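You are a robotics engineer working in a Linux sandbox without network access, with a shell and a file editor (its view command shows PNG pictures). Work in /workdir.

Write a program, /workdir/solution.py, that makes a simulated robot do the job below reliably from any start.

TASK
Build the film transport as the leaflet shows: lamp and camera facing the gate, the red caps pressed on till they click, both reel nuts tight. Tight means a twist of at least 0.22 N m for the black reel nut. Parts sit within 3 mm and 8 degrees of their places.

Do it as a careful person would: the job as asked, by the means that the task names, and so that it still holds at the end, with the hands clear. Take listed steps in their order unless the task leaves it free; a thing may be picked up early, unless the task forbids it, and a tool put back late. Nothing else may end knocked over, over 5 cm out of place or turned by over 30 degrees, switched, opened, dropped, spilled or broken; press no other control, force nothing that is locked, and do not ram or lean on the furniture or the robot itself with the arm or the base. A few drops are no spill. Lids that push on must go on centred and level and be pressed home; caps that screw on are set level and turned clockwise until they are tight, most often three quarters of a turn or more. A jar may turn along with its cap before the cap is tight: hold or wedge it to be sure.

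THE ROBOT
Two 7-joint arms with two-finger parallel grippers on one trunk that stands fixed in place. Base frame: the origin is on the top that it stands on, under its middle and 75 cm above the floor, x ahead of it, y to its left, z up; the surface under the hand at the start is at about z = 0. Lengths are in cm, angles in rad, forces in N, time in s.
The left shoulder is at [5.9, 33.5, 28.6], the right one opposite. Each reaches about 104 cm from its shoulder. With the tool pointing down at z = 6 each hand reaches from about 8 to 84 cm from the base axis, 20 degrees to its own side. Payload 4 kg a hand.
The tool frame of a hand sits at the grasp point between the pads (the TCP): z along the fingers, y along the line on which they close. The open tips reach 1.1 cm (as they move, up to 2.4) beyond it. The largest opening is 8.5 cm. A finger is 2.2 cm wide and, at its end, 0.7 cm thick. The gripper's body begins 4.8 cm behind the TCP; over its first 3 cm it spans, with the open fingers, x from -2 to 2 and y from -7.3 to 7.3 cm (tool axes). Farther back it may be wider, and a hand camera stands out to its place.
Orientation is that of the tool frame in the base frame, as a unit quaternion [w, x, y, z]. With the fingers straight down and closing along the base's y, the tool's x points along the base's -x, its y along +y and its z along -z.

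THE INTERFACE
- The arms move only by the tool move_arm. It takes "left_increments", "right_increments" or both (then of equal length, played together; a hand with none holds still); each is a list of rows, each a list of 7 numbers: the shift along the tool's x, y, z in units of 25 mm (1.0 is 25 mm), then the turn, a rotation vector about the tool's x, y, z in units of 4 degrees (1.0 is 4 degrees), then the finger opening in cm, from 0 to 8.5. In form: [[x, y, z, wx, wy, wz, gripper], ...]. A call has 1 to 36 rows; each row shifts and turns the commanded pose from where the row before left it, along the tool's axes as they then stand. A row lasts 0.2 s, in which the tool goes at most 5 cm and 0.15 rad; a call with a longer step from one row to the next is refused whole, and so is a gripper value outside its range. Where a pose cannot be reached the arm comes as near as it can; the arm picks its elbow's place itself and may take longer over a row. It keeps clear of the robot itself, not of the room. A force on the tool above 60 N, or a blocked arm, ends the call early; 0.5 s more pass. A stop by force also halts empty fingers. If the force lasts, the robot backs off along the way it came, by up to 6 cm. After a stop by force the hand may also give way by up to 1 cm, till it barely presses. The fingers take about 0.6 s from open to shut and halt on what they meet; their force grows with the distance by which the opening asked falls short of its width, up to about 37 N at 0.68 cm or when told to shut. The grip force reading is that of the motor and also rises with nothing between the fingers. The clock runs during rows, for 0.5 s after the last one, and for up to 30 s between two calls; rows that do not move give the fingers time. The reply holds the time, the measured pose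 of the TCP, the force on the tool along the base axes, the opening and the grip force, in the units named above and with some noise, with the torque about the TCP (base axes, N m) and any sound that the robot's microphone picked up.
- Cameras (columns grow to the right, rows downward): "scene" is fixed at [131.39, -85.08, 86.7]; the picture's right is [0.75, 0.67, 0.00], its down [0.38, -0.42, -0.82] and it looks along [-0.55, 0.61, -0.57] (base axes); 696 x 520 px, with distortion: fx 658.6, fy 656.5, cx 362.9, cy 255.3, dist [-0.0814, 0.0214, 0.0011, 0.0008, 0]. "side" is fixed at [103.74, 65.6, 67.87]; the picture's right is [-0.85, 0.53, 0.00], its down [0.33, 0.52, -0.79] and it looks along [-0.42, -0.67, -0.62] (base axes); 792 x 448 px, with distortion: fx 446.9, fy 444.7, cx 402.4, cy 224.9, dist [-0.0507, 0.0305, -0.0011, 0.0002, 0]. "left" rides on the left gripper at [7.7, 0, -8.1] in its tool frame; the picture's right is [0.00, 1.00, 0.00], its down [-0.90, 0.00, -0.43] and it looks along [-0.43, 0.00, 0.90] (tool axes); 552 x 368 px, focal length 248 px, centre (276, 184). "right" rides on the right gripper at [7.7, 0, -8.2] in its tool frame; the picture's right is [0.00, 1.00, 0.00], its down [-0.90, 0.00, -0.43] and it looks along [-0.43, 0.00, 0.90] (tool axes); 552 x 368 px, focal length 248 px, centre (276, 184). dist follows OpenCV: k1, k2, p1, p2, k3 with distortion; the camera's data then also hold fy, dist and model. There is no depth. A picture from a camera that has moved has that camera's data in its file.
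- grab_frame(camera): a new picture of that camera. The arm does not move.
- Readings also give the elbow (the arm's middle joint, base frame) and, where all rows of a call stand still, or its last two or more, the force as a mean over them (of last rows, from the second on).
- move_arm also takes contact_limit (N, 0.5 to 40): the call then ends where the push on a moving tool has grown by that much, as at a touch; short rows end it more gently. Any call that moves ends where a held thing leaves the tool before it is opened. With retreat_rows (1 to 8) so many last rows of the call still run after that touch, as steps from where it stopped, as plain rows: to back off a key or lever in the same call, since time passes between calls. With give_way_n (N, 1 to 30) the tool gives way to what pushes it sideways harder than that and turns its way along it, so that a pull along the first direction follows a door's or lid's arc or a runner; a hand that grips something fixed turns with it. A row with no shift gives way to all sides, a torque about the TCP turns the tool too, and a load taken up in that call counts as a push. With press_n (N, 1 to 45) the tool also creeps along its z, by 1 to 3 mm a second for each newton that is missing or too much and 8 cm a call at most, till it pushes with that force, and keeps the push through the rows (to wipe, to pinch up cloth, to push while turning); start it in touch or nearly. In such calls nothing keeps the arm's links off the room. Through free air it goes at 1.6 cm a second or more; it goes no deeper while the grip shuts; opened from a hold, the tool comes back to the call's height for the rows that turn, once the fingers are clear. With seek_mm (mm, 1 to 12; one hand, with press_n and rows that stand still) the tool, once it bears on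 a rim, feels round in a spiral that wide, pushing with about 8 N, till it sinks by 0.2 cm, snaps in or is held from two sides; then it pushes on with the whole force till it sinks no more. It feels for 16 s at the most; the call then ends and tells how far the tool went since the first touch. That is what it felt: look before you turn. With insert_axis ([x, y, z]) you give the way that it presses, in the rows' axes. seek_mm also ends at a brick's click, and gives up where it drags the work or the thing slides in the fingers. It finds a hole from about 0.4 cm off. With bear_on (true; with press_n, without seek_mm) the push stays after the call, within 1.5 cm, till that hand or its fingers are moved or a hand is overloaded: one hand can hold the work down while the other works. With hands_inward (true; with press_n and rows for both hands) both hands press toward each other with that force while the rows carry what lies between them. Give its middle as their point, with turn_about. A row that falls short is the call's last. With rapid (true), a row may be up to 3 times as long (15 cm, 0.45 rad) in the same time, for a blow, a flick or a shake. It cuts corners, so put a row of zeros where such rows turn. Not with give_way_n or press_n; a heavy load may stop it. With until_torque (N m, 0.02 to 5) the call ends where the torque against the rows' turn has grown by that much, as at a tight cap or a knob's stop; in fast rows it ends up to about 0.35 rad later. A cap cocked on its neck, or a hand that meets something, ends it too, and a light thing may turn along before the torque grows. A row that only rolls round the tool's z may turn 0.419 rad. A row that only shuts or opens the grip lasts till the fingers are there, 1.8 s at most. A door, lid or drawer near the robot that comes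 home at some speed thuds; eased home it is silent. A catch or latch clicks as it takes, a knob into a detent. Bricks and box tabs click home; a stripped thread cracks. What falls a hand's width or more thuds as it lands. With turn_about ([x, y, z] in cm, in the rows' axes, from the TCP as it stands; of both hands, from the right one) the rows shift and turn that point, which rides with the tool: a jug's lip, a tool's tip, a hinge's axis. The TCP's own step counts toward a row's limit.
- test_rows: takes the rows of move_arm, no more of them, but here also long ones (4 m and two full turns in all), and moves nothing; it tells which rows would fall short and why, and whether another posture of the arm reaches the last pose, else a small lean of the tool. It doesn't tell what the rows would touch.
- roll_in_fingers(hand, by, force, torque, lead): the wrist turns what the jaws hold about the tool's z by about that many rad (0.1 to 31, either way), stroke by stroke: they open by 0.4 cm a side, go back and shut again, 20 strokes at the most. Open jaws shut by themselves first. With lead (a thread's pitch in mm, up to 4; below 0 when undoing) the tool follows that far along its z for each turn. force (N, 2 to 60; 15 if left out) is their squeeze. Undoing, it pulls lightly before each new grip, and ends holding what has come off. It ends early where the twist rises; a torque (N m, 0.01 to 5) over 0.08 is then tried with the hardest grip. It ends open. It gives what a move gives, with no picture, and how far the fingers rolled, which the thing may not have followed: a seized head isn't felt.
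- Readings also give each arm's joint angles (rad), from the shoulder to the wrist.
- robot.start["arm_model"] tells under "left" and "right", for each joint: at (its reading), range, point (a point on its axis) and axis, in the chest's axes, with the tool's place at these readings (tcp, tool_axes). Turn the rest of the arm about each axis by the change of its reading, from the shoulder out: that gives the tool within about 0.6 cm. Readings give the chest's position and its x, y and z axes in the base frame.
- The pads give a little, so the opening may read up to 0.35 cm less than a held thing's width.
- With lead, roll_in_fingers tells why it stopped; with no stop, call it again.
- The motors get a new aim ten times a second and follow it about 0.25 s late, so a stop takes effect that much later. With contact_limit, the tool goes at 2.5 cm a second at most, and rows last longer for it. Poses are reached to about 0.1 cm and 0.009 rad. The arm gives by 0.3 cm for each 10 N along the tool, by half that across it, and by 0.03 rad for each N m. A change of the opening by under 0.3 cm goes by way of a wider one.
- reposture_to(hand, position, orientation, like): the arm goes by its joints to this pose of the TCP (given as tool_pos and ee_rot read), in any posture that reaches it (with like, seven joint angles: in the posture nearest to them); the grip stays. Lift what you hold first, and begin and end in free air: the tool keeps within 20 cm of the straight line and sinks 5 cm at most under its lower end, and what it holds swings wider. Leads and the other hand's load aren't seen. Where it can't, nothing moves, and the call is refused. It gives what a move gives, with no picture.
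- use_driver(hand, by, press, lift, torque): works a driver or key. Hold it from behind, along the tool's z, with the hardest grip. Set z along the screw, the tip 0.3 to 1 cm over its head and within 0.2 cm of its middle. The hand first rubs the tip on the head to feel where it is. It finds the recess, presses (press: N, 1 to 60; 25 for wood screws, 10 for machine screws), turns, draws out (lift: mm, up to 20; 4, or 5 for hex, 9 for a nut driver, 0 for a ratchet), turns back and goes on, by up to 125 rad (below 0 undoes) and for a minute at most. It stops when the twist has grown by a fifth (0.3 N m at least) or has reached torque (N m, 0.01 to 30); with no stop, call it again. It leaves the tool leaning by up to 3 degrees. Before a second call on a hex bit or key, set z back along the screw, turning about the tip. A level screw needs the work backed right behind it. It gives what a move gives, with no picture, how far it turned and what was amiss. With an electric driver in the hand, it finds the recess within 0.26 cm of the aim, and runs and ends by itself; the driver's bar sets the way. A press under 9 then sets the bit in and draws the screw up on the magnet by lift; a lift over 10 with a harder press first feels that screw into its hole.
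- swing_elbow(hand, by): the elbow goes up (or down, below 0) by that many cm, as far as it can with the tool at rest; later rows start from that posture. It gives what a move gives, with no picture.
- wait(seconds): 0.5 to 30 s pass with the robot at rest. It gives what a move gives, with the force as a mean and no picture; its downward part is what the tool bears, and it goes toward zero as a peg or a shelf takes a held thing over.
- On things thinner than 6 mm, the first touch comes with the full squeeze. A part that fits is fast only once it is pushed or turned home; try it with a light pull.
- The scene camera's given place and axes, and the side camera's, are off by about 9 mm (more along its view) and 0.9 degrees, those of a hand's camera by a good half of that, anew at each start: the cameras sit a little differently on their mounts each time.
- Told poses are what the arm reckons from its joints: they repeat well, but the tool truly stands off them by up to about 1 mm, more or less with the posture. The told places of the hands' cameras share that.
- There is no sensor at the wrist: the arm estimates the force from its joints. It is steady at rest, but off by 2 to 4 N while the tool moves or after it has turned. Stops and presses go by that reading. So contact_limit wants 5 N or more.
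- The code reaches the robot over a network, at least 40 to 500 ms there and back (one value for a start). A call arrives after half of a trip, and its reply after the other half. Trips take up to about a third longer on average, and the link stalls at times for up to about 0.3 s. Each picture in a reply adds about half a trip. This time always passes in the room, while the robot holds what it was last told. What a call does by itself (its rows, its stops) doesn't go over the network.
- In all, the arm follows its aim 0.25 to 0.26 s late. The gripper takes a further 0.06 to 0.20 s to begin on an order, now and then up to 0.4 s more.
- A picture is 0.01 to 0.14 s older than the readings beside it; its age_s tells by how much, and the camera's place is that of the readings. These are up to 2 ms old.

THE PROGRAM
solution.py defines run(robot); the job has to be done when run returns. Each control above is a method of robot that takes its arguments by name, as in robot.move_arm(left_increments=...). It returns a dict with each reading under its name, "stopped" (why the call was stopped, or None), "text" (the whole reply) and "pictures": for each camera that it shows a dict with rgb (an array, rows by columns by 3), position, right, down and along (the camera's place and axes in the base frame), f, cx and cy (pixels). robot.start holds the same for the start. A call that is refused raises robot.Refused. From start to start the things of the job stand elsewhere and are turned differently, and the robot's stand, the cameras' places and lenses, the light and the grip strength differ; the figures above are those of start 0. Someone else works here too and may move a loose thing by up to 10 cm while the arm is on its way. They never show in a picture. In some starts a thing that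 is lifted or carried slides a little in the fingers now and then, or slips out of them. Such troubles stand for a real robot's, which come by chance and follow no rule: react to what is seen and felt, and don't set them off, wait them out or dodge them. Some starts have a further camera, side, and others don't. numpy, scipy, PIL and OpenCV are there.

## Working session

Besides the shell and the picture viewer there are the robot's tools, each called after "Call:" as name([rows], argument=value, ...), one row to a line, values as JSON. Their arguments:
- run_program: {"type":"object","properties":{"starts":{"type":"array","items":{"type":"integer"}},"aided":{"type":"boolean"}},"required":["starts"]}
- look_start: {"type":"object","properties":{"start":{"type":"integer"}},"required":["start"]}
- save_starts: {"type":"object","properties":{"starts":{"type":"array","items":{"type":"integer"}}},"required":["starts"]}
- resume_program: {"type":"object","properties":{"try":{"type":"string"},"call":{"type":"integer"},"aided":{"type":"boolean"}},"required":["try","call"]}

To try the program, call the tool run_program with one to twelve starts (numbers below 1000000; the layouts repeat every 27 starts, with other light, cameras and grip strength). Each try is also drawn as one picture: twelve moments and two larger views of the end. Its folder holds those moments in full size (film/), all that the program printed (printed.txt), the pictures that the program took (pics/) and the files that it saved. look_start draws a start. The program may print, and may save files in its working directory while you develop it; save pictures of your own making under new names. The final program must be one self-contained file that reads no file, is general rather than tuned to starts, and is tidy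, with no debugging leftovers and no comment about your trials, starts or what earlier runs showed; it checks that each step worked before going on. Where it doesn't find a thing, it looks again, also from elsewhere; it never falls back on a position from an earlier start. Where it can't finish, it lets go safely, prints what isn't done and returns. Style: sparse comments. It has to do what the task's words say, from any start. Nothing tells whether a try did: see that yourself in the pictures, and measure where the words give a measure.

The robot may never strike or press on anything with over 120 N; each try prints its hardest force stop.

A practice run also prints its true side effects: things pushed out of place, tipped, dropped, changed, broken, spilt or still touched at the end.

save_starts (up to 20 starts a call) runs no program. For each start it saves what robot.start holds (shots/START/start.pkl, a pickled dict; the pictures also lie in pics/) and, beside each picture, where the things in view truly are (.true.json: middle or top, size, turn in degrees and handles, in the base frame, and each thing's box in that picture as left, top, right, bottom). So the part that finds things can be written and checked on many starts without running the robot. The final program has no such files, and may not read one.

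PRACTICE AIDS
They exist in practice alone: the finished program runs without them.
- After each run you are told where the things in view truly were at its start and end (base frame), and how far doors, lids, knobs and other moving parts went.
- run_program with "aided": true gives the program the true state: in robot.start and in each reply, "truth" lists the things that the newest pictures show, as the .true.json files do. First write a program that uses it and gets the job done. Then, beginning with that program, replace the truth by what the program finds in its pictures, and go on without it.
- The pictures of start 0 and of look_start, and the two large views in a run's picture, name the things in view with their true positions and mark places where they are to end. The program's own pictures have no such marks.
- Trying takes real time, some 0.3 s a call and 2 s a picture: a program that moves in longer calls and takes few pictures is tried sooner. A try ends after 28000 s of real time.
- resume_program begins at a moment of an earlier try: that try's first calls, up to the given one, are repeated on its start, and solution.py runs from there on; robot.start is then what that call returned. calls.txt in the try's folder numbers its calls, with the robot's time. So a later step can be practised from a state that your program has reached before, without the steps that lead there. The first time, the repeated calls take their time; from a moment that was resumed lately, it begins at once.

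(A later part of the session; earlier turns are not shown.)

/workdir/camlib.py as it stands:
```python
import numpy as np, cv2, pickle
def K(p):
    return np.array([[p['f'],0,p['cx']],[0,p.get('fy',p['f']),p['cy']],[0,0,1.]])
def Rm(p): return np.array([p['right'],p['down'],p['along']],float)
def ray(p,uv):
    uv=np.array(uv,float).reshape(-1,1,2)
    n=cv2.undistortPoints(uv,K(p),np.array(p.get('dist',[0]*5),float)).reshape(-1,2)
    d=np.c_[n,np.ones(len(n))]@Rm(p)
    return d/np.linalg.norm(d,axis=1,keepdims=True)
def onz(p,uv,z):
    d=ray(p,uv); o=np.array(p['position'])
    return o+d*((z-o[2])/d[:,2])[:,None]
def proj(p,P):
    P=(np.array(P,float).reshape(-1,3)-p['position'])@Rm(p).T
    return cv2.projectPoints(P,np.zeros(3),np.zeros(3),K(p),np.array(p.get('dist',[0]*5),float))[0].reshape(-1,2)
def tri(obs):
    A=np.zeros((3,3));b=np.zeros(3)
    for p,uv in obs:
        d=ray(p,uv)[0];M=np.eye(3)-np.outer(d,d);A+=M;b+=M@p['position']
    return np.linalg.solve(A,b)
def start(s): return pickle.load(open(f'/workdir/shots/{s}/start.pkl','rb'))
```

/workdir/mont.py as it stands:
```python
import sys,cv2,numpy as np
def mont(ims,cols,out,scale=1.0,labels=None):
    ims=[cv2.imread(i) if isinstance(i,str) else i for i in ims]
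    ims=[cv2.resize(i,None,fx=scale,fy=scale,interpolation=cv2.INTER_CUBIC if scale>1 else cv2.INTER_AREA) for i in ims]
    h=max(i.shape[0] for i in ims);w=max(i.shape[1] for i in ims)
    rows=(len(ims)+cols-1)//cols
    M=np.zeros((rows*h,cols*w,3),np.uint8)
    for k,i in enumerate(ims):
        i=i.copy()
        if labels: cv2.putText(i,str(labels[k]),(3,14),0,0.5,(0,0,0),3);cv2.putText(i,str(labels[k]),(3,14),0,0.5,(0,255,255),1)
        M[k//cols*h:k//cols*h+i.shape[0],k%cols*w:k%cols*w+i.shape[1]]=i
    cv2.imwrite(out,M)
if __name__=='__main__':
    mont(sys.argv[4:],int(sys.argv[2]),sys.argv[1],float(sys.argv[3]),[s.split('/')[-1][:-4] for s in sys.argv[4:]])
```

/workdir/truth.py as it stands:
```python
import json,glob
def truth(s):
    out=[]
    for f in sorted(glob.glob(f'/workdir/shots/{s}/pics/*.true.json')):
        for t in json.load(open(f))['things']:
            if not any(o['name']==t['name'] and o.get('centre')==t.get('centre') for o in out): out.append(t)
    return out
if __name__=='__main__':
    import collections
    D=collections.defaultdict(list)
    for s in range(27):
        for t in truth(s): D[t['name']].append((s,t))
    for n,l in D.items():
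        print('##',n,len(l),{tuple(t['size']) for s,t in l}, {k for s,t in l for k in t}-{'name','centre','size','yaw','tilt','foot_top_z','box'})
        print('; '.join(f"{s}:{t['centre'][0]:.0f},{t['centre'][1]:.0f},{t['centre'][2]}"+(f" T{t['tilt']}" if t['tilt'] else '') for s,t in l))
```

Call:
run_program(starts=[0,1,7,15,25,26], aided=true)

```text
start 0: the program ran to its end; ended at 143 s after 86 calls; force stops 0; side effects: none; picture: runs/006_start0/film.png
truly, at the start (base frame, cm): reel platter middle [46.5, -29.8, 2.0], turned 90.0 degrees; yellow film core middle [68.8, 37.2, 0.8], turned -64.0 degrees; brass spacer middle [57.2, 30.9, 1.6], turned 66.0 degrees; white guide roller middle [70.9, -35.5, 2.1], turned -110.0 degrees; reel platter middle [46.5, 23.8, 2.0], turned 90.0 degrees; blue film core middle [60.1, -28.5, 1.9], turned 100.0 degrees; brass spacer middle [50.7, 32.1, 0.5], turned 2.0 degrees; white guide roller middle [44.5, 32.2, 1.5], turned -69.0 degrees; green cleaning roller middle [37.5, 27.9, 2.1], turned -43.0 degrees; film sprocket middle [51.0, -38.2, 1.6], turned 168.0 degrees; film gate middle [61.5, -20.9, 3.4], turned -3.0 degrees; pressure plate middle [55.8, 18.8, 1.6], turned 146.0 degrees; lamp house middle [71.9, -27.8, 3.4], turned 10.0 degrees; scanner camera middle [69.5, 29.2, 3.5], turned -1.0 degrees; black reel nut middle [59.8, -41.1, 0.7], turned -82.0 degrees; black reel nut middle [71.8, 22.4, 1.8], turned -85.0 degrees
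truly, at the end (base frame, cm): reel platter middle [46.5, -29.8, 2.0], turned 90.0 degrees; yellow film core middle [68.8, 37.2, 0.8], turned -64.0 degrees; brass spacer middle [57.2, 30.9, 1.6], turned 66.0 degrees; white guide roller middle [70.9, -35.5, 2.1], turned -110.0 degrees; reel platter middle [46.5, 23.8, 2.0], turned 90.0 degrees; blue film core middle [60.1, -28.5, 1.9], turned 100.0 degrees; brass spacer middle [50.7, 32.1, 0.5], turned 2.0 degrees; white guide roller middle [44.5, 32.2, 1.5], turned -69.0 degrees; green cleaning roller middle [37.5, 27.9, 2.1], turned -43.0 degrees; film sprocket middle [42.9, -39.1, 1.0], turned -15.0 degrees; film gate middle [61.5, -20.9, 3.4], turned -3.0 degrees; pressure plate middle [55.8, 18.8, 1.6], turned 146.0 degrees; lamp house middle [71.9, -27.8, 3.4], turned 10.0 degrees; scanner camera middle [69.5, 29.2, 3.5], turned -1.0 degrees; black reel nut middle [59.8, -41.1, 0.7], turned -82.0 degrees; black reel nut middle [71.8, 22.4, 1.8], turned -85.0 degrees
[-0.087, 0.319, -0.026, 1.431, 0.009, 1.391, 0.061] 11.1
[-0.07, 0.319, 0.007, 1.429, -0.007, 1.395, 0.079] 23.2
22:49:58 real 175.6475806236267 sim 143.3

start 1: the program ran to its end; ended at 115 s after 81 calls; force stops 0; side effects: none; picture: runs/006_start1/film.png
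truly, at the start (base frame, cm): reel platter middle [38.6, -32.7, 2.0], turned -107.0 degrees; yellow film core middle [65.7, 36.1, 0.8], turned 9.0 degrees; brass spacer middle [69.7, -25.7, 1.6], turned -112.0 degrees; white guide roller middle [64.2, -42.5, 1.0], turned 106.0 degrees; reel platter middle [40.5, 32.1, 1.8], turned 5.0 degrees; blue film core middle [51.4, -37.5, 1.7], turned 83.0 degrees; brass spacer middle [41.5, 16.8, 1.6], turned -30.0 degrees; white guide roller middle [71.7, 25.9, 1.5], turned -79.0 degrees; green cleaning roller middle [65.2, 10.1, 2.1], turned -76.0 degrees; film sprocket middle [71.5, -37.2, 1.6], turned 5.0 degrees; film gate middle [65.9, -1.1, 3.4], turned -142.0 degrees; pressure plate middle [69.4, 13.2, 1.5], turned -93.0 degrees; lamp house middle [68.6, -30.5, 3.4], turned 14.0 degrees; scanner camera middle [57.1, 34.2, 2.4], turned -28.0 degrees; black reel nut middle [51.0, -24.0, 1.8], turned 90.0 degrees; black reel nut middle [49.2, 34.7, 0.7], turned 136.0 degrees
truly, at the end (base frame, cm): reel platter middle [38.6, -32.7, 2.0], turned -107.0 degrees; yellow film core middle [65.7, 36.1, 0.8], turned 9.0 degrees; brass spacer middle [69.7, -25.7, 1.6], turned -112.0 degrees; white guide roller middle [64.2, -42.5, 1.0], turned 106.0 degrees; reel platter middle [40.5, 32.1, 1.8], turned 5.0 degrees; blue film core middle [51.4, -37.5, 1.7], turned 83.0 degrees; brass spacer middle [41.5, 16.8, 1.6], turned -30.0 degrees; white guide roller middle [71.7, 25.9, 1.5], turned -79.0 degrees; green cleaning roller middle [65.2, 10.1, 2.1], turned -76.0 degrees; film sprocket middle [71.5, -37.2, 1.6], turned 5.0 degrees; film gate middle [65.9, -1.1, 3.4], turned -142.0 degrees; pressure plate middle [69.4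, 13.2, 1.5], turned -93.0 degrees; lamp house middle [68.6, -30.5, 3.4], turned 14.0 degrees; scanner camera middle [58.2, 41.1, 2.4], turned -28.0 degrees; black reel nut middle [51.0, -24.0, 1.8], turned 90.0 degrees; black reel nut middle [49.2, 34.7, 0.7], turned 136.0 degrees
[-0.044, 0.319, 0.033, 1.428, -0.009, 1.396, 0.082] 12.4
[-0.079, 0.319, -0.012, 1.429, 0.003, 1.395, 0.066] 22.3
22:50:35 real 144.78723430633545 sim 114.8

start 7: the program ran to its end; ended at 117 s after 71 calls; force stops 0; side effects: none; picture: runs/006_start7/film.png
truly, at the start (base frame, cm): reel platter middle [49.2, -34.2, 2.0], turned -177.0 degrees; yellow film core middle [57.0, 24.3, 1.9], turned -4.0 degrees; brass spacer middle [72.9, 20.7, 1.6], turned -97.0 degrees; white guide roller middle [65.8, -24.1, 2.1], turned -178.0 degrees; reel platter middle [46.3, 33.4, 1.7], turned -160.0 degrees; blue film core middle [72.0, -38.3, 1.5], turned 143.0 degrees; brass spacer middle [70.7, -18.2, 1.6], turned 103.0 degrees; white guide roller middle [68.9, 35.4, 1.0], turned 81.0 degrees; green cleaning roller middle [75.3, 4.0, 2.1], turned 76.0 degrees; film sprocket middle [70.9, -13.2, 2.1], turned -178.0 degrees; film gate middle [74.0, -23.1, 3.4], turned -31.0 degrees; pressure plate middle [58.6, 31.4, 1.4], turned 21.0 degrees; lamp house middle [62.2, -40.3, 1.6], turned 166.0 degrees; scanner camera middle [73.8, 26.9, 3.5], turned 127.0 degrees; black reel nut middle [58.0, -22.4, 1.8], turned 56.0 degrees; black reel nut middle [58.6, 17.7, 1.8], turned -5.0 degrees
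truly, at the end (base frame, cm): reel platter middle [49.2, -34.2, 2.0], turned -177.0 degrees; yellow film core middle [57.0, 24.3, 1.9], turned -4.0 degrees; brass spacer middle [72.9, 20.7, 1.6], turned -97.0 degrees; white guide roller middle [65.8, -24.1, 2.1], turned -178.0 degrees; reel platter middle [46.3, 33.4, 1.7], turned -160.0 degrees; blue film core middle [72.0, -38.3, 1.5], turned 143.0 degrees; brass spacer middle [70.7, -18.2, 1.6], turned 103.0 degrees; white guide roller middle [68.9, 35.4, 1.0], turned 81.0 degrees; green cleaning roller middle [75.3, 4.0, 2.1], turned 76.0 degrees; film sprocket middle [70.9, -13.2, 2.1], turned -178.0 degrees; film gate middle [74.0, -23.1, 3.4], turned -31.0 degrees; pressure plate middle [58.6, 31.4, 1.4], turned 21.0 degrees; lamp house middle [62.2, -40.3, 1.6], turned 166.0 degrees; scanner camera middle [73.8, 26.9, 3.5], turned 127.0 degrees; black reel nut middle [58.0, -22.4, 1.8], turned 56.0 degrees; black reel nut middle [58.6, 17.7, 1.8], turned -5.0 degrees
[-0.056, 0.318, 0.023, 1.433, -0.007, 1.389, 0.082] 12.9
[-0.049, 0.321, 0.033, 1.428, -0.01, 1.396, 0.082] 22.3
22:50:35 real 137.38788509368896 sim 116.9

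start 15: the program ran to its end; ended at 142 s after 86 calls; force stops 0; side effects: none; picture: runs/006_start15/film.png
truly, at the start (base frame, cm): reel platter middle [46.5, -19.8, 2.0], turned 90.0 degrees; yellow film core middle [73.6, 18.0, 1.9], turned 52.0 degrees; brass spacer middle [49.4, 26.3, 1.6], turned 143.0 degrees; white guide roller middle [69.2, -20.9, 2.1], turned 173.0 degrees; reel platter middle [46.5, 33.8, 2.0], turned 90.0 degrees; blue film core middle [57.1, -18.6, 1.9], turned 158.0 degrees; brass spacer middle [76.6, 0.6, 0.5], turned -50.0 degrees; white guide roller middle [41.8, 42.5, 1.0], turned -94.0 degrees; green cleaning roller middle [64.4, 31.3, 2.1], turned 110.0 degrees; film sprocket middle [72.6, -11.7, 2.1], turned -56.0 degrees; film gate middle [63.7, -28.9, 2.9], turned -111.0 degrees; pressure plate middle [64.1, 42.4, 2.1], turned 158.0 degrees; lamp house middle [71.1, -29.3, 1.6], turned 178.0 degrees; scanner camera middle [71.8, 41.5, 3.5], turned -12.0 degrees; black reel nut middle [48.9, -30.6, 0.7], turned 141.0 degrees; black reel nut middle [56.2, 44.7, 0.7], turned 137.0 degrees
truly, at the end (base frame, cm): reel platter middle [46.5, -19.8, 2.0], turned 90.0 degrees; yellow film core middle [73.6, 18.0, 1.9], turned 52.0 degrees; brass spacer middle [49.4, 26.3, 1.6], turned 143.0 degrees; white guide roller middle [69.2, -20.9, 2.1], turned 173.0 degrees; reel platter middle [46.5, 33.8, 2.0], turned 90.0 degrees; blue film core middle [57.1, -18.6, 1.9], turned 158.0 degrees; brass spacer middle [76.6, 0.6, 0.5], turned -50.0 degrees; white guide roller middle [41.8, 42.5, 1.0], turned -94.0 degrees; green cleaning roller middle [64.4, 31.3, 2.1], turned 110.0 degrees; film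 sprocket middle [72.6, -11.7, 2.1], turned -56.0 degrees; film gate middle [63.7, -28.9, 2.9], turned -111.0 degrees; pressure plate middle [64.1, 42.4, 2.1], turned 158.0 degrees; lamp house middle [71.1, -29.3, 1.6], turned 178.0 degrees; scanner camera middle [71.8, 41.5, 3.5], turned -12.0 degrees; black reel nut middle [48.9, -30.6, 0.7], turned 141.0 degrees; black reel nut middle [56.2, 44.7, 0.7], turned 137.0 degrees
[-0.061, 0.316, 0.014, 1.433, -0.005, 1.391, 0.079] 10.9
[-0.079, 0.321, -0.009, 1.429, 0.002, 1.395, 0.072] 21.0
22:50:00 real 170.16226625442505 sim 141.7

start 25: the program ran to its end; ended at 104 s after 76 calls; force stops 0; side effects: none; picture: runs/006_start25/film.png
truly, at the start (base frame, cm): reel platter middle [57.1, -30.1, 2.0], turned -11.0 degrees; yellow film core middle [54.9, 19.2, 1.9], turned 142.0 degrees; brass spacer middle [74.9, -5.4, 1.6], turned -154.0 degrees; white guide roller middle [76.8, -30.3, 1.5], turned 143.0 degrees; reel platter middle [43.6, 22.1, 2.0], turned -147.0 degrees; blue film core middle [63.3, -46.8, 0.8], turned -165.0 degrees; brass spacer middle [76.8, -1.0, 0.7], turned 86.0 degrees; white guide roller middle [64.5, 28.9, 1.2], turned 3.0 degrees; green cleaning roller middle [58.7, 29.9, 1.0], turned -117.0 degrees; film sprocket middle [67.1, -31.9, 2.1], turned -180.0 degrees; film gate middle [60.8, -40.9, 3.4], turned -7.0 degrees; pressure plate middle [73.4, 29.1, 2.1], turned -47.0 degrees; lamp house middle [71.4, -37.5, 3.4], turned 90.0 degrees; scanner camera middle [70.9, 18.7, 3.5], turned 133.0 degrees; black reel nut middle [75.2, -45.9, 0.7], turned -168.0 degrees; black reel nut middle [57.0, 11.7, 1.8], turned 170.0 degrees
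truly, at the end (base frame, cm): reel platter middle [57.1, -30.1, 2.0], turned -11.0 degrees; yellow film core middle [54.9, 19.2, 1.9], turned 142.0 degrees; brass spacer middle [74.9, -5.4, 1.6], turned -154.0 degrees; white guide roller middle [76.8, -30.3, 1.5], turned 143.0 degrees; reel platter middle [43.6, 22.1, 2.0], turned -147.0 degrees; blue film core middle [63.3, -46.8, 0.8], turned -165.0 degrees; brass spacer middle [76.8, -1.0, 0.7], turned 86.0 degrees; white guide roller middle [64.5, 28.9, 1.2], turned 3.0 degrees; green cleaning roller middle [58.7, 29.9, 1.0], turned -117.0 degrees; film sprocket middle [67.1, -31.9, 2.1], turned -180.0 degrees; film gate middle [60.8, -40.9, 3.4], turned -7.0 degrees; pressure plate middle [73.4, 29.1, 2.1], turned -47.0 degrees; lamp house middle [71.4, -37.5, 3.4], turned 90.0 degrees; scanner camera middle [70.9, 18.7, 3.5], turned 133.0 degrees; black reel nut middle [75.2, -45.9, 0.7], turned -168.0 degrees; black reel nut middle [57.0, 11.7, 1.8], turned 170.0 degrees
[-0.061, 0.321, 0.017, 1.428, -0.009, 1.396, 0.08] 10.9
[-0.068, 0.319, 0.007, 1.429, -0.003, 1.396, 0.072] 20.9
22:50:01 real 134.98503184318542 sim 104.4

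start 26: the program ran to its end; ended at 101 s after 76 calls; force stops 0; side effects: none; picture: runs/006_start26/film.png
truly, at the start (base frame, cm): reel platter middle [41.7, -23.8, 2.0], turned 89.0 degrees; yellow film core middle [64.3, 43.7, 0.8], turned 130.0 degrees; brass spacer middle [62.2, 24.7, 1.6], turned 105.0 degrees; white guide roller middle [65.7, -25.9, 2.1], turned 120.0 degrees; reel platter middle [42.0, 39.4, 2.0], turned 22.0 degrees; blue film core middle [51.3, -25.5, 1.9], turned 38.0 degrees; brass spacer middle [65.7, 24.4, 1.6], turned -146.0 degrees; white guide roller middle [76.8, 29.1, 1.5], turned -67.0 degrees; green cleaning roller middle [73.3, 36.6, 2.1], turned 60.0 degrees; film sprocket middle [50.6, -15.0, 2.1], turned -150.0 degrees; film gate middle [59.2, -30.5, 1.1], turned 5.0 degrees; pressure plate middle [72.3, 13.1, 1.6], turned -89.0 degrees; lamp house middle [64.0, -18.0, 3.4], turned 109.0 degrees; scanner camera middle [54.7, 45.2, 2.4], turned 70.0 degrees; black reel nut middle [74.6, -22.0, 1.8], turned 51.0 degrees; black reel nut middle [61.3, 29.3, 1.8], turned 110.0 degrees
truly, at the end (base frame, cm): reel platter middle [41.7, -23.8, 2.0], turned 89.0 degrees; yellow film core middle [64.3, 43.7, 0.8], turned 130.0 degrees; brass spacer middle [62.2, 24.7, 1.6], turned 105.0 degrees; white guide roller middle [65.7, -25.9, 2.1], turned 120.0 degrees; reel platter middle [42.0, 39.4, 2.0], turned 22.0 degrees; blue film core middle [51.3, -25.5, 1.9], turned 38.0 degrees; brass spacer middle [65.7, 24.4, 1.6], turned -146.0 degrees; white guide roller middle [76.8, 29.1, 1.5], turned -67.0 degrees; green cleaning roller middle [73.3, 36.6, 2.1], turned 60.0 degrees; film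 sprocket middle [50.6, -15.0, 2.1], turned -150.0 degrees; film gate middle [59.2, -30.5, 1.1], turned 5.0 degrees; pressure plate middle [72.3, 13.1, 1.6], turned -89.0 degrees; lamp house middle [64.0, -18.0, 3.4], turned 109.0 degrees; scanner camera middle [54.7, 45.2, 2.4], turned 70.0 degrees; black reel nut middle [74.6, -22.0, 1.8], turned 51.0 degrees; black reel nut middle [61.3, 29.3, 1.8], turned 110.0 degrees
[-0.038, 0.319, 0.045, 1.429, -0.014, 1.396, 0.084] 12.1
[-0.059, 0.321, 0.016, 1.426, -0.005, 1.398, 0.079] 24.4
22:50:02 real 134.66166996955872 sim 101.1
```

```bash
cd /workdir
python3 - <<'EOF'
from camlib import *
from mont import mont
D=pickle.load(open('runs/006_start0/data.pkl','rb'))
L=[p for h,t,p,_ in D['pics'] if t=='cal' and h=='right']
def top(p,z,s=40):
    xs=np.arange(47,70,1/s); ys=np.arange(-19,15,1/s)
    X,Y=np.meshgrid(xs,ys,indexing='ij')
    uv=proj(p,np.c_[X.ravel(),Y.ravel(),np.full(X.size,z)]).reshape(*X.shape,2).astype(np.float32)
    im=cv2.remap(p['rgb'][...,::-1],uv[...,0],uv[...,1],cv2.INTER_CUBIC)
    im[::s,::4]=0; im[::4,::s]=0
    return im
cv2.imwrite('v/a.png',top(L[0],4.1))
EOF
```

```text
(no output)
```

View /workdir/v/a.png

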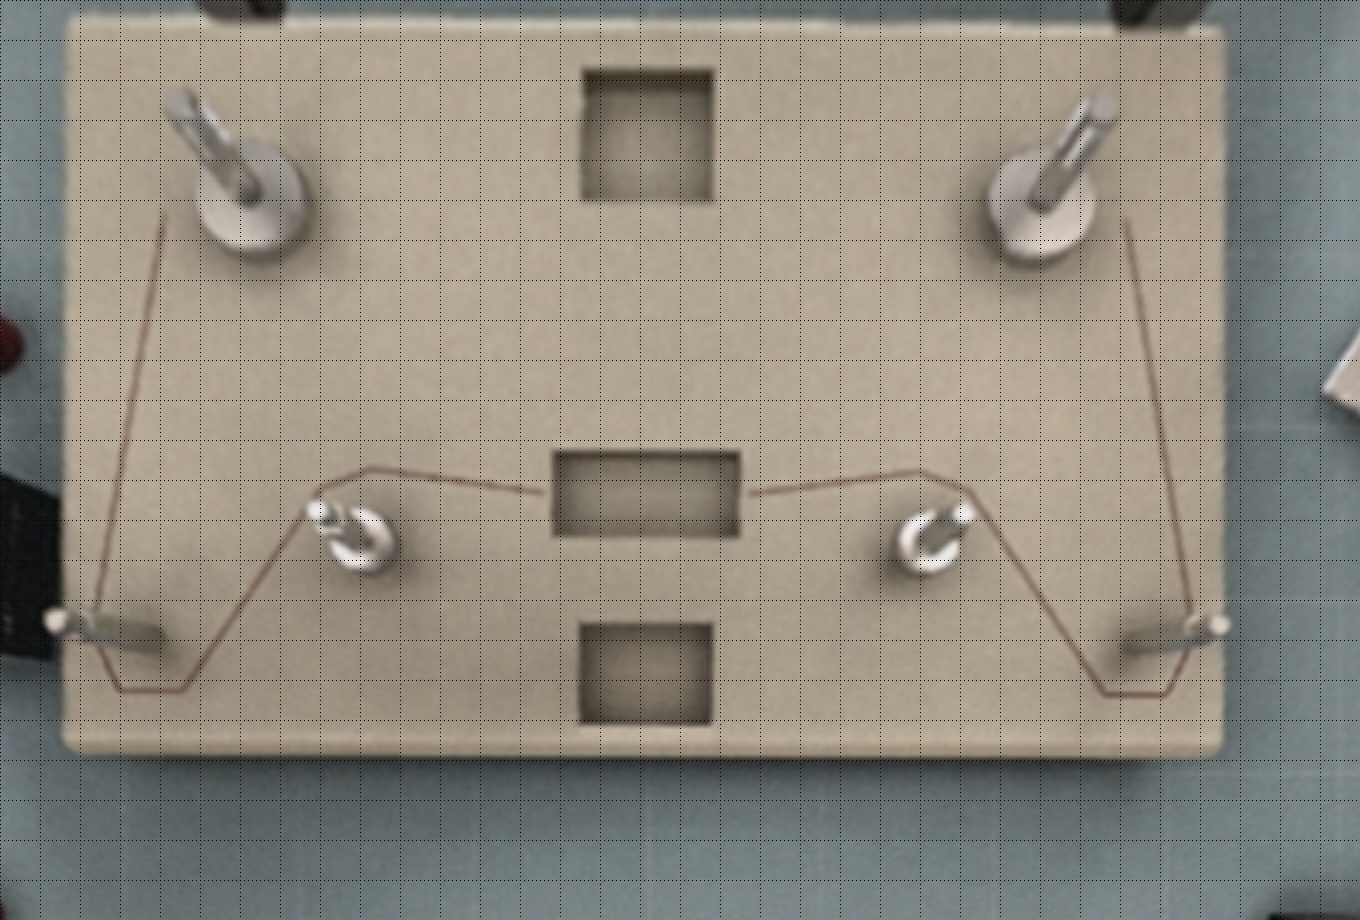

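```bash
mkdir -p /workdir/src && cd /workdir && cat > src/a_geometry.py <<'EOF'
"""Builds the film transport: finds the parts with the hand cameras and fits them in the leaflet's order.

Lengths are in cm. Poses are 4 x 4 matrices.
"""
import itertools
from dataclasses import dataclass

import cv2
import numpy as np
from scipy.spatial.transform import Rotation

X, Y, Z = np.eye(3)
rad = np.radians


# ---------------------------------------------------------------- geometry

def unit(v):
    return v / (np.linalg.norm(v, axis=-1, keepdims=True) + 1e-12)


def rot(vector):
    return Rotation.from_rotvec(vector).as_matrix()


def rotvec(matrix):
    return Rotation.from_matrix(matrix).as_rotvec()


def angle(a, b):
    return np.arccos(np.clip(np.sum(unit(a) * unit(b), -1), -1, 1))


def swing(a, b):
    """The shortest rotation vector that takes direction a to b."""
    return unit(np.cross(a, b)) * angle(a, b)[..., None]


def wrap(a):
    return (a + np.pi) % (2 * np.pi) - np.pi


def pose(position=(0, 0, 0), rotation=np.eye(3)):
    position = np.asarray(position, float)
    T = np.zeros(np.broadcast_shapes(position.shape[:-1], rotation.shape[:-2]) + (4, 4))
    T[..., :3, :3], T[..., :3, 3], T[..., 3, 3] = rotation, position, 1
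    return T


def shifted(T, by):
    return pose(T[..., :3, 3] + by, T[..., :3, :3])


def inverse(T):
    return np.linalg.inv(T)


def turned(T, vectors):
    return vectors @ np.swapaxes(T[..., :3, :3], -1, -2)


def moved(T, points):
    return turned(T, points) + (T[:3, 3] if T.ndim == 2 else T[..., None, :3, 3])


def spaced(half, step):
    n = max(1, int(round(2 * half / step)))
    return (np.arange(n) + 0.5) / n * 2 * half - half


def covering(half, step):
    return np.linspace(-half, half, int(np.ceil(2 * half / step)) + 1)


class Solid:
    """A box, or with `axis` a cylinder. A flat one is a mark on a face, such as the mouth of a hole."""

    def __init__(self, centre, half, colour=None, axis=None):
        self.centre, self.half = np.array(centre, float), np.array(half, float)
        self.colour, self.axis = colour, axis
        self.flat = self.half.min() == 0
        if axis is not None:
            self.across = [(axis + 1) % 3, (axis + 2) % 3]
            self.radius, self.along = self.half[self.across[0]], np.eye(3)[axis]

    def ring(self, step):
        a = spaced(np.pi, min(step / self.radius, np.pi / 6))
        out = np.zeros((len(a), 3))
        out[:, self.across] = np.c_[np.cos(a), np.sin(a)]
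        return out

    def edges(self, step):
        """Points on the sharp edges, with their tangents."""
        rows = []
        if self.axis is None:
            for i in np.flatnonzero(self.half > 0.12):
                for corner in sorted(set(itertools.product(*[(-h, h) for h in self.half * (np.arange(3) != i)]))):
                    rows += [np.r_[corner + t * np.eye(3)[i], np.eye(3)[i]] for t in spaced(self.half[i], step)]
        else:
            ring = self.ring(step)
            for end in sorted({-self.half[self.axis], self.half[self.axis]}):
                rows += list(np.c_[ring * self.radius + end * self.along, np.cross(self.along, ring)])
        rows = np.array(rows)
        return rows[:, :3] + self.centre, rows[:, 3:]

    def flanks(self, eye, step):
        """Points on the two lines that bound a cylinder as it is seen from `eye`."""
        to_eye = (eye - self.centre) * (1 - self.along)
        cos = np.minimum(self.radius / (np.linalg.norm(to_eye, axis=-1, keepdims=True) + 1e-9), 1)
        near, side = unit(to_eye) * cos, np.cross(self.along, unit(to_eye)) * np.sqrt(1 - cos ** 2)
        line = self.centre + np.outer(spaced(self.half[self.axis], step), self.along)
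        return np.concatenate([line + (self.radius * (cos < 1) * (near + s * side))[..., None, :] for s in (-1, 1)], -2)

    def skin(self, step, spread=covering):
        """Points all over the surface."""
        faces = []
        for i in range(3) if self.axis is None else [self.axis]:
            grid = [sorted({-h, h}) if j == i else spread(h, step) for j, h in enumerate(self.half)]
            if not self.flat or self.half[i] == 0:
                faces.append(np.array(list(itertools.product(*grid))))
        if self.axis is not None:
            faces[0] = faces[0][np.linalg.norm(faces[0][:, self.across], axis=1) < 0.9 * self.radius]
            if not self.flat:
                faces += [self.ring(step) * self.radius + t * self.along for t in spread(self.half[self.axis], step)]
        return np.concatenate(faces) + self.centre

    def distance(self, points):
        q = np.abs(points - self.centre)
        if self.axis is None:
            q = q - self.half
        else:
            q = np.stack([np.linalg.norm(q[..., self.across], axis=-1) - self.radius,
                          q[..., self.axis] - self.half[self.axis]], -1)
        return np.linalg.norm(np.maximum(q, 0), axis=-1) + np.minimum(q.max(-1), 0)

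    def hides(self, points, eye, grow):
        p, d = points - self.centre, eye - points + 1e-9
        first, last = 0.0, 1.0
        for i in range(3) if self.axis is None else [self.axis]:
            middle, span = -p[..., i] / d[..., i], (self.half[i] + grow) / np.abs(d[..., i])
            first, last = np.maximum(first, middle - span), np.minimum(last, middle + span)
        if self.axis is not None:
            i, j = self.across
            square = d[..., i] ** 2 + d[..., j] ** 2
            middle = -(p[..., i] * d[..., i] + p[..., j] * d[..., j]) / square
            span = middle ** 2 - (p[..., i] ** 2 + p[..., j] ** 2 - (self.radius + grow) ** 2) / square
            span = np.sqrt(np.maximum(span, 0))
            first, last = np.maximum(first, middle - span), np.minimum(last, middle + span)
        return first < last


def box(x, y, z, colour=None):
    """Each extent is a (low, high) pair, or a half width about zero."""
    limits = np.array([e if isinstance(e, tuple) else (-e, e) for e in (x, y, z)], float)
    return Solid(limits.mean(1), np.abs(limits[:, 1] - limits[:, 0]) / 2, colour)


def drum(radius, low, high, colour=None, at=(0, 0)):
    return Solid((*at, (low + high) / 2), (radius, radius, (high - low) / 2), colour, 2)


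def barrel(radius, low, high, height, colour=None):
    return Solid((0, (low + high) / 2, height), (radius, (high - low) / 2, radius), colour, 1)


class Shape:
    """A rigid body made of solids."""

    def __init__(self, *solids, step=0.3):
        self.step = step
        self.solids = [s for s in solids if not s.flat]
        self.points, self.tangents = (np.concatenate(a) for a in zip(*[s.edges(step) for s in solids]))
        self.round = [s for s in self.solids if s.axis is not None and s.half[s.axis] > 0.15]
        for s in self.round:
            self.tangents = np.r_[self.tangents, np.tile(s.along, (2 * len(spaced(s.half[s.axis], step)), 1))]
        self.skin = np.concatenate([s.skin(1.6 * step) for s in self.solids])
        self.size = np.linalg.norm(self.skin, axis=1).max()
        self.patches = []
        for s in solids:
            spots = s.skin(1.8 * step, spaced)
            for other in solids:
                if other is not s and (not s.flat or (other.flat and other.half.max() < s.half.max())):
                    spots = spots[other.distance(spots) > 0.08]
            if s.colour and len(spots):
                self.patches.append((s.colour, spots))

    def distance(self, points):
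        return np.min([s.distance(points) for s in self.solids], 0)

    def hides(self, points, eye, grow=-0.02):
        return np.any([s.hides(points, eye, grow) for s in self.solids], 0)

    def outline(self, eye):
        """Edge points for an eye (or several) in the body's frame, and which of them it sees."""
        points = np.broadcast_to(self.points, eye.shape[:-1] + self.points.shape)
        points = np.concatenate([points] + [s.flanks(eye, self.step) for s in self.round], -2)
        return points, ~self.hides(points, eye[..., None, :])


EOF
cat > dev0.py <<'EOF'
exec(open('/workdir/src/a_geometry.py').read())
import pickle
from scipy.optimize import least_squares
np.set_printoptions(precision=3,suppress=True,linewidth=200)
def sample(im,uv):
    uv=np.asarray(uv,np.float32); sh=uv.shape[:-1]; uv=uv.reshape(-1,sh[-1],2)
    return cv2.remap(im,uv,None,cv2.INTER_LINEAR,borderMode=cv2.BORDER_CONSTANT).reshape(sh+im.shape[2:])
def told(p):
    u,_,vt=np.linalg.svd(np.c_[p['right'],p['down'],p['along']]); return pose(p['position'],u@vt)
def proj(C,P,f=248.5,k=0):
    q=(P-C[:3,3])@C[:3,:3]; n=q[...,:2]/q[...,2:]
    return n*(1+k*(n**2).sum(-1,keepdims=True))*f+[275.5,183.5]
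def toolpose(r,h):
    q=r[h+'_ee_rot']; return pose(r[h+'_tool_pos'],Rotation.from_quat([*q[1:],q[0]]).as_matrix())
def finddeck(p):
    C=told(p); s=4
    xs=np.arange(30,85,1/s); ys=np.arange(-35,35,1/s)
    G=np.stack(np.meshgrid(xs,ys,[4.1],indexing='ij'),-1)[:,:,0]
    im=p['rgb'].astype(np.float32)+5
    b=np.log(im[...,0]/im[...,2])
    lo,hi=np.percentile(b[:230],[15,85]); b=np.clip((b-(lo+hi)/2)/(hi-lo)*4,-1,1).astype(np.float32)
    M=sample(b,proj(C,G))
    T=-np.ones((24*s+1,35*s+1),np.float32); T[10:-10,10:-10]=1; T[22:-22,22:-22]=0.2
    r=cv2.filter2D(M,-1,T,borderType=cv2.BORDER_CONSTANT); i,j=np.unravel_index(r.argmax(),r.shape)
    return np.array([xs[i],ys[j],4.1])
EOF
cat > m1.py <<'EOF'
exec(open('dev0.py').read())
sets=[]
for s in (0,1,7,15,25,26):
    D=pickle.load(open(f'runs/006_start{s}/data.pkl','rb'))
    for h in('right','left'):
        V=[(p,r) for hh,t,p,r in D['pics'] if t=='cal' and hh==h]
        print(s,h,[finddeck(p)[:2] for p,r in V], (inverse(toolpose(V[0][1],h))@told(V[0][0]))[:3,3],rotvec((inverse(toolpose(V[0][1],h))@told(V[0][0]))[:3,:3]), [p['age_s'] for p,r in V])
EOF
python3 m1.py
```

```text
0 right [array([57., -3.]), array([57.25, -3.  ]), array([57.25, -3.25]), array([57.25, -2.5 ])] [ 7.716  0.06  -8.175] [-0.349 -0.349  1.545] [0.023, 0.021, 0.016, 0.032]
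0 left [array([57.75, -3.25]), array([57., -4.]), array([57.5, -2.5]), array([57.75, -3.  ])] [ 7.509  0.004 -8.085] [-0.351 -0.35   1.543] [0.022, 0.039, 0.021, 0.043]
1 right [array([51.75, -3.  ]), array([52.  , -3.75]), array([52.25, -2.25]), array([51.5 , -2.75])] [ 7.7   -0.021 -8.18 ] [-0.349 -0.347  1.543] [0.047, 0.048, 0.024, 0.042]
1 left [array([52.25, -3.  ]), array([52.25, -3.  ]), array([52.25, -3.  ]), array([52.25, -3.  ])] [ 7.7   -0.087 -8.16 ] [-0.35  -0.35   1.543] [0.038, 0.029, 0.048, 0.04]
7 right [array([57., -3.]), array([57.5 , -3.25]), array([57.  , -2.75]), array([57., -3.])] [ 7.664  0.034 -8.155] [-0.347 -0.349  1.543] [0.045, 0.032, 0.017, 0.048]
7 left [array([57. , -2.5]), array([57.5, -2.5]), array([56.5 , -3.25]), array([57. , -2.5])] [ 7.769 -0.074 -8.144] [-0.349 -0.351  1.541] [0.031, 0.038, 0.034, 0.034]
15 right [array([56.75,  7.  ]), array([57.,  7.]), array([57.25,  7.5 ]), array([56.75,  6.75])] [ 7.686 -0.018 -8.095] [-0.352 -0.348  1.542] [0.047, 0.045, 0.023, 0.03]
15 left [array([57.75,  6.5 ]), array([58.25,  7.75]), array([57.,  8.]), array([57.75,  9.25])] [ 7.47   0.012 -8.02 ] [-0.353 -0.347  1.542] [0.024, 0.032, 0.032, 0.02]
25 right [array([57.25, -7.5 ]), array([56.75, -8.  ]), array([57.75, -8.  ]), array([57.25, -7.5 ])] [ 7.673 -0.023 -8.179] [-0.349 -0.349  1.541] [0.072, 0.091, 0.077, 0.096]
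25 left [array([57.75, -8.5 ]), array([57.5, -9. ]), array([57.75, -7.75]), array([36.25, -2.25])] [ 7.769  0.127 -8.163] [-0.352 -0.351  1.541] [0.083, 0.069, 0.068, 0.087]
26 right [array([57.  ,  7.25]), array([57.  ,  7.25]), array([57.5,  7.5]), array([57.25,  6.75])] [ 7.687 -0.024 -8.145] [-0.349 -0.349  1.544] [0.026, 0.043, 0.041, 0.048]
26 left [array([57.75,  7.75]), array([58.  ,  7.25]), array([57.,  8.]), array([57.75,  8.5 ])] [ 7.729  0.09  -8.144] [-0.349 -0.349  1.543] [0.022, 0.032, 0.03, 0.047]
```

```bash
cd /workdir && cat > m1.py <<'EOF'
exec(open('dev0.py').read())
sh0=np.array([-4.35,12.5,6.55,14.2,8.0,13.55,8.0,11.9,2.7,8.4,2.2,7.1,2.8,2.7, -8.18,-4.75,1.72, 1.7,3.93,2.44, 6.15,8.8,1.73])
NS=[26,4,4,16,3,11]
def model(sh):
    P=[];T=[];K=[]
    v=sh[:14].reshape(7,2)
    def seg(a,b,n,k):
        a=np.r_[a,0];b=np.r_[b,0];L=np.linalg.norm(b-a)
        for t in np.linspace(.25/L,1-.25/L,n): P.append(a+t*(b-a));T.append(unit(b-a));K.append(k)
    for s in(1,-1):
        for i in range(6): seg(v[i]*[1,s],v[i+1]*[1,s],NS[i],0)
    for x0,x1,y in sh[14:].reshape(3,3):
        c=[(x0,-y),(x1,-y),(x1,y),(x0,y)]
        for i in range(4): seg(c[i],c[(i+1)%4],6,1)
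    return np.array(P),np.array(T),np.array(K)
def measure(p,C,sh,L):
    P,T,K=model(sh); uv=proj(C,P); t=unit(proj(C,P+.01*T)-uv); n=np.c_[t[:,1],-t[:,0]]
    o=np.arange(-L,L+.01,.5); im=p['rgb'].astype(np.float32); g=im[...,1]
    ridge=cv2.GaussianBlur(g,(0,0),1.8)-cv2.GaussianBlur(g,(0,0),.8)
    red=cv2.GaussianBlur(np.log((im[...,0]+5)/(g+5)),(0,0),1);red=red-cv2.GaussianBlur(red,(0,0),4)
    Q=uv[:,None]+o[:,None]*n[:,None]; gs=cv2.GaussianBlur(g,(0,0),.7)
    r=np.where(K[:,None]==0,sample(ridge,Q)*(sample(red,Q)>0.02),(sample(gs,Q-n[:,None])-sample(gs,Q+n[:,None]))/3)
    r=cv2.GaussianBlur(r,(5,1),1)
    i=np.clip(r.argmax(1),1,len(o)-2);a=np.arange(len(P));y0,y1,y2=r[a,i-1],r[a,i],r[a,i+1]
    d=o[i]+.25*(y0-y2)/np.minimum(y0-2*y1+y2,-1e-6)
    ok=(y1>2.5)&(y1>=y0)&(y1>=y2)&(uv[:,1]>5)&(uv[:,0]>5)&(uv[:,0]<546)&((uv[:,1]<220)|((abs(uv[:,0]-276)<70)&(uv[:,1]<350)))
    return np.flatnonzero(ok),(uv+d[:,None]*n)[ok],n[ok]
def P6(x): return pose(x[:3],rot(x[3:]))
if __name__=='__main__':
    views=[];decks=[]
    for si,s in enumerate((0,1,7,15,25,26)):
        D=pickle.load(open(f'runs/006_start{s}/data.pkl','rb'))
        for hi,h in enumerate(('right','left')):
            V=[p for hh,t,p,r in D['pics'] if t=='cal' and hh==h]; d0=finddeck(V[0]); decks.append(d0)
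            for p in V:
                d=finddeck(p)
                if np.linalg.norm(d-d0)>2: continue
                C=shifted(told(p),-d); P=model(sh0)[0]
                for L in (10,6,4,2):
                    i,q,n=measure(p,C,sh0,L)
                    r=least_squares(lambda x:np.r_[((proj(C@P6(x),P[i])-q)*n).sum(1),x[:3],x[3:]*100],np.zeros(6),loss='cauchy',f_scale=L/4); C=C@P6(r.x)
                if np.median(abs(r.fun))<.35: views.append((si*2+hi,p,C,measure(p,C,sh0,2)))
    print(len(views))
    nc=12;nv=len(views)
    def unpack(x): return x[:23],x[23:25],x[25:25+9*nc].reshape(nc,9),x[25+9*nc:].reshape(nv,6)
    def cam(c,p,M,E,k):
        Dk=pose(decks[c]+[*M[c,6:8],0],rot(Z*M[c,8]))
        return inverse(Dk)@told(p)@P6(M[c,:6])@P6(E[k])
    def res(x):
        sh,fk,M,E=unpack(x);P=model(sh)[0];out=[]
        for k,(c,p,C,(i,q,n)) in enumerate(views):
            r=((proj(cam(c,p,M,E,k),P[i],248.5+fk[0],fk[1]*.01)-q)*n).sum(1)/.3
            out.append(np.sign(r)*np.sqrt(np.log1p(r*r)))
        return np.concatenate(out+[(M[:,:3]/.5).ravel(),(M[:,3:6]/.01).ravel(),(E[:,:3]/.04).ravel(),(E[:,3:]/.001).ravel()])
    x=np.r_[sh0,np.zeros(2+9*nc+6*nv)]
    def res0(x):
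        sh,fk,M,E=unpack(np.r_[sh0,0,0,x,np.zeros(6*nv)]);P=model(sh)[0]
        return np.concatenate([((proj(cam(c,p,M,E,k),P[i])-q)*n).sum(1) for k,(c,p,C,(i,q,n)) in enumerate(views)]+[(M[:,:3]/.5).ravel(),(M[:,3:6]/.01).ravel()])
    x[25:25+9*nc]=least_squares(res0,x[25:25+9*nc],max_nfev=5,x_scale='jac').x
    r=least_squares(res,x,max_nfev=12,x_scale='jac');sh,fk,M,E=unpack(r.x)
    print(sh,fk,M,E.std(0),np.median(abs(r.fun))*.3,sep='\n'); print(np.array(decks)[:,:2]+M[:,6:8])
    pickle.dump([(p,cam(c,p,M,E,k)) for k,(c,p,C,_) in enumerate(views)],open('deckviews.pkl','wb'))
EOF
time python3 m1.py
```

```text
46
[-3.899 12.435  6.381 14.172  7.895 13.47   7.897 11.86   2.67   8.338  2.169  7.029  2.782  2.537 -8.199 -4.728  1.736  1.635  3.912  2.436  6.054  8.735  1.736]
[-1.157  0.004]
[[ 0.087 -0.161 -0.776  0.003 -0.002 -0.007 -0.041  0.074  0.002]
 [ 0.011  0.283  0.374 -0.006 -0.003 -0.013 -0.487  0.143  0.011]
 [ 0.106 -0.408 -0.052  0.007 -0.001 -0.005  0.193  0.037  0.015]
 [-0.022 -0.021  0.156  0.001  0.001  0.004  0.057  0.025 -0.004]
 [-0.108 -0.17  -0.174  0.005 -0.001  0.007  0.114 -0.038 -0.001]
 [ 0.04  -0.122 -0.018  0.004  0.004  0.005 -0.055 -0.172 -0.002]
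 [ 0.054 -0.219 -0.236  0.004  0.003 -0.     0.116  0.073  0.008]
 [ 0.534  0.077 -1.389 -0.001  0.007 -0.002 -0.724  0.328 -0.001]
 [ 0.037 -0.129 -0.041  0.     0.002  0.    -0.103 -0.161 -0.002]
 [-0.019  0.181 -0.907 -0.004 -0.    -0.006 -0.648  0.186 -0.003]
 [ 0.067 -0.093 -0.77   0.004  0.004  0.002 -0.003 -0.087 -0.002]
 [ 0.198  0.073 -0.883 -0.001  0.004 -0.007 -0.431 -0.451 -0.001]]
[0.103 0.105 0.06  0.001 0.001 0.001]
0.0827640676940024
[[56.959 -2.926]
 [57.263 -3.107]
 [51.943 -2.963]
 [52.307 -2.975]
 [57.114 -3.038]
 [56.945 -2.672]
 [56.866  7.073]
 [57.026  6.828]
 [57.147 -7.661]
 [57.102 -8.314]
 [56.997  7.163]
 [57.319  7.299]]
real	0m33.267s
user	0m36.811s
sys	0m0.497s
```

```bash
cd /workdir && cat > dev1.py <<'EOF'
exec(open('/workdir/dev0.py').read())
from mont import mont
def P6(x): return pose(x[:3],rot(x[3:]))
def grads(p):
    if 'g' not in p:
        im=cv2.GaussianBlur(p['rgb'].astype(np.float32),(0,0),.6)
        p['g']=(cv2.Sobel(im,-1,1,0,scale=1/8),cv2.Sobel(im,-1,0,1,scale=1/8))
    return p['g']
def edgemeas(p,C,S,L):
    P,vis=S.outline(C[:3,3]); uv=proj(C,P); t=unit(proj(C,P+.01*S.tangents)-uv); n=np.c_[t[:,1],-t[:,0]]
    o=np.arange(-L,L+.01,.5); Q=uv[:,None]+o[:,None]*n[:,None]; gx,gy=[sample(g,Q) for g in grads(p)]
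    r=np.linalg.norm(gx*n[:,0,None,None]+gy*n[:,1,None,None],axis=-1)-1.0*np.linalg.norm(gx*t[:,0,None,None]+gy*t[:,1,None,None],axis=-1)
    r=cv2.GaussianBlur(r,(5,1),.8)
    pk=np.zeros_like(r); pk[:,1:-1]=(r[:,1:-1]>=r[:,:-2])&(r[:,1:-1]>r[:,2:])
    i=np.clip((pk*np.sqrt(np.maximum(r,0))*np.exp(-(o/L)**2)).argmax(1),1,len(o)-2);a=np.arange(len(P));y0,y1,y2=r[a,i-1],r[a,i],r[a,i+1]
    d=o[i]+.25*(y0-y2)/np.minimum(y0-2*y1+y2,-1e-6)
    ok=vis&(y1>4)&(pk[a,i]>0)&(uv[:,1]>5)&(uv[:,0]>5)&(uv[:,0]<546)&((uv[:,1]<220)|((abs(uv[:,0]-276)<70)&(uv[:,1]<350)))
    return np.flatnonzero(ok),(uv+d[:,None]*n)[ok],n[ok]
def draw(p,C,S,size=320,rad_=None,centre=(0,0,0)):
    P,vis=S.outline(C[:3,3]); uv=proj(C,P); lo,hi=uv.min(0),uv.max(0); c=(lo+hi)/2; r=(hi-lo).max()*.6+3; k=size/2/r
    A=np.array([[k,0,size/2-k*c[0]],[0,k,size/2-k*c[1]]]); im=cv2.warpAffine(np.ascontiguousarray(p['rgb'][...,::-1]),A,(size,size),flags=cv2.INTER_CUBIC)
    for q in uv[vis]@A[:,:2].T+A[:,2]: cv2.circle(im,(int(q[0]*16),int(q[1]*16)),14,(255,0,255),-1,cv2.LINE_AA,4)
    return im
EOF
cat > m2.py <<'EOF'
exec(open('dev1.py').read())
import m1
V=pickle.load(open('deckviews.pkl','rb'))
sh=np.array([-3.899,12.435,6.381,14.172,7.895,13.47,7.897,11.86,2.67,8.338,2.169,7.029,2.782,2.537,-8.199,-4.728,1.736,1.635,3.912,2.436,6.054,8.735,1.736])*1.002
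D=pickle.load(open('runs/005_start2/data.pkl','rb'))
d=finddeck([p for h,t,p,r in D['pics'] if t=='cal'][0])
V+=[(p,shifted(told(p),-d)) for h,t,p,r in D['pics'] if h=='right' and (t=='cal' or t=='grip8.5')]
W=[]
for p,C in V:
    P=m1.model(sh)[0]
    for L in (10,6,3,2):
        i,q,n=m1.measure(p,C,sh,L)
        r=least_squares(lambda x:np.r_[((proj(C@P6(x),P[i])-q)*n).sum(1),x[:3],x[3:]*100],np.zeros(6),loss='cauchy',f_scale=L/6); C=C@P6(r.x)
    if np.median(abs(r.fun))<.3: W.append((p,C))
print(len(W)); pickle.dump(W,open('deckviews2.pkl','wb'))
posts={'corner':(lambda a,s:Shape(drum(a[2],0,a[3],at=(a[0],s*a[1])),drum(a[4],a[3],a[5],at=(a[0],s*a[1])),step=.37),[6.6,12.7,.4,3.05,.3,4.0]),
'inner':(lambda a,s:Shape(drum(a[6],0,a[7],at=(a[0],s*a[1])),drum(a[2],a[7],a[3],at=(a[0],s*a[1])),drum(a[4],a[3],a[5],at=(a[0],s*a[1])),step=.37),[4.2,7.2,.4,3.05,.3,4.0,.8,1.0]),
'spindle':(lambda a,s:Shape(drum(a[4],0,a[5],at=(a[0],s*a[1])),drum(a[2],a[5],a[3],at=(a[0],s*a[1])),step=.37),[-4.3,10,.4,4.6,1.3,.7])}
ims=[]
for name,(f,a) in posts.items():
    a=np.array(a,float)
    for L in (4,3,2,1.5,1.5):
        S={s:f(a,s) for s in(1,-1)}
        M=[(s,C,edgemeas(p,C,S[s],L)) for p,C in W for s in(1,-1)]
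        def res(a):
            S={s:f(a,s) for s in(1,-1)}
            return np.concatenate([((proj(C,S[s].outline(C[:3,3])[0][i])-q)*n).sum(1) for s,C,(i,q,n) in M])
        r0=res(a);J=np.array([(res(a+e*1e-4)-r0)/1e-4 for e in np.eye(len(a))]).T
        a=a+least_squares(lambda x:r0+J@x,0*a,loss='cauchy',f_scale=L/5).x
    print(name,a)
    for p,C in (W[-1],W[-5],W[3],W[7]): ims.append(draw(p,C,f(a,np.sign(C[1,3])),400))
mont(ims,4,'v/a.png')
EOF
time python3 m2.py
```

```text
53
corner [ 6.599 12.684  0.4    2.961  0.17   3.82 ]
inner [4.184 7.042 0.39  3.002 0.172 3.833 0.702 1.05 ]
spindle [-4.356  9.856  0.399  4.202  1.316  0.899]
real	0m7.342s
user	0m8.405s
sys	0m0.614s
```

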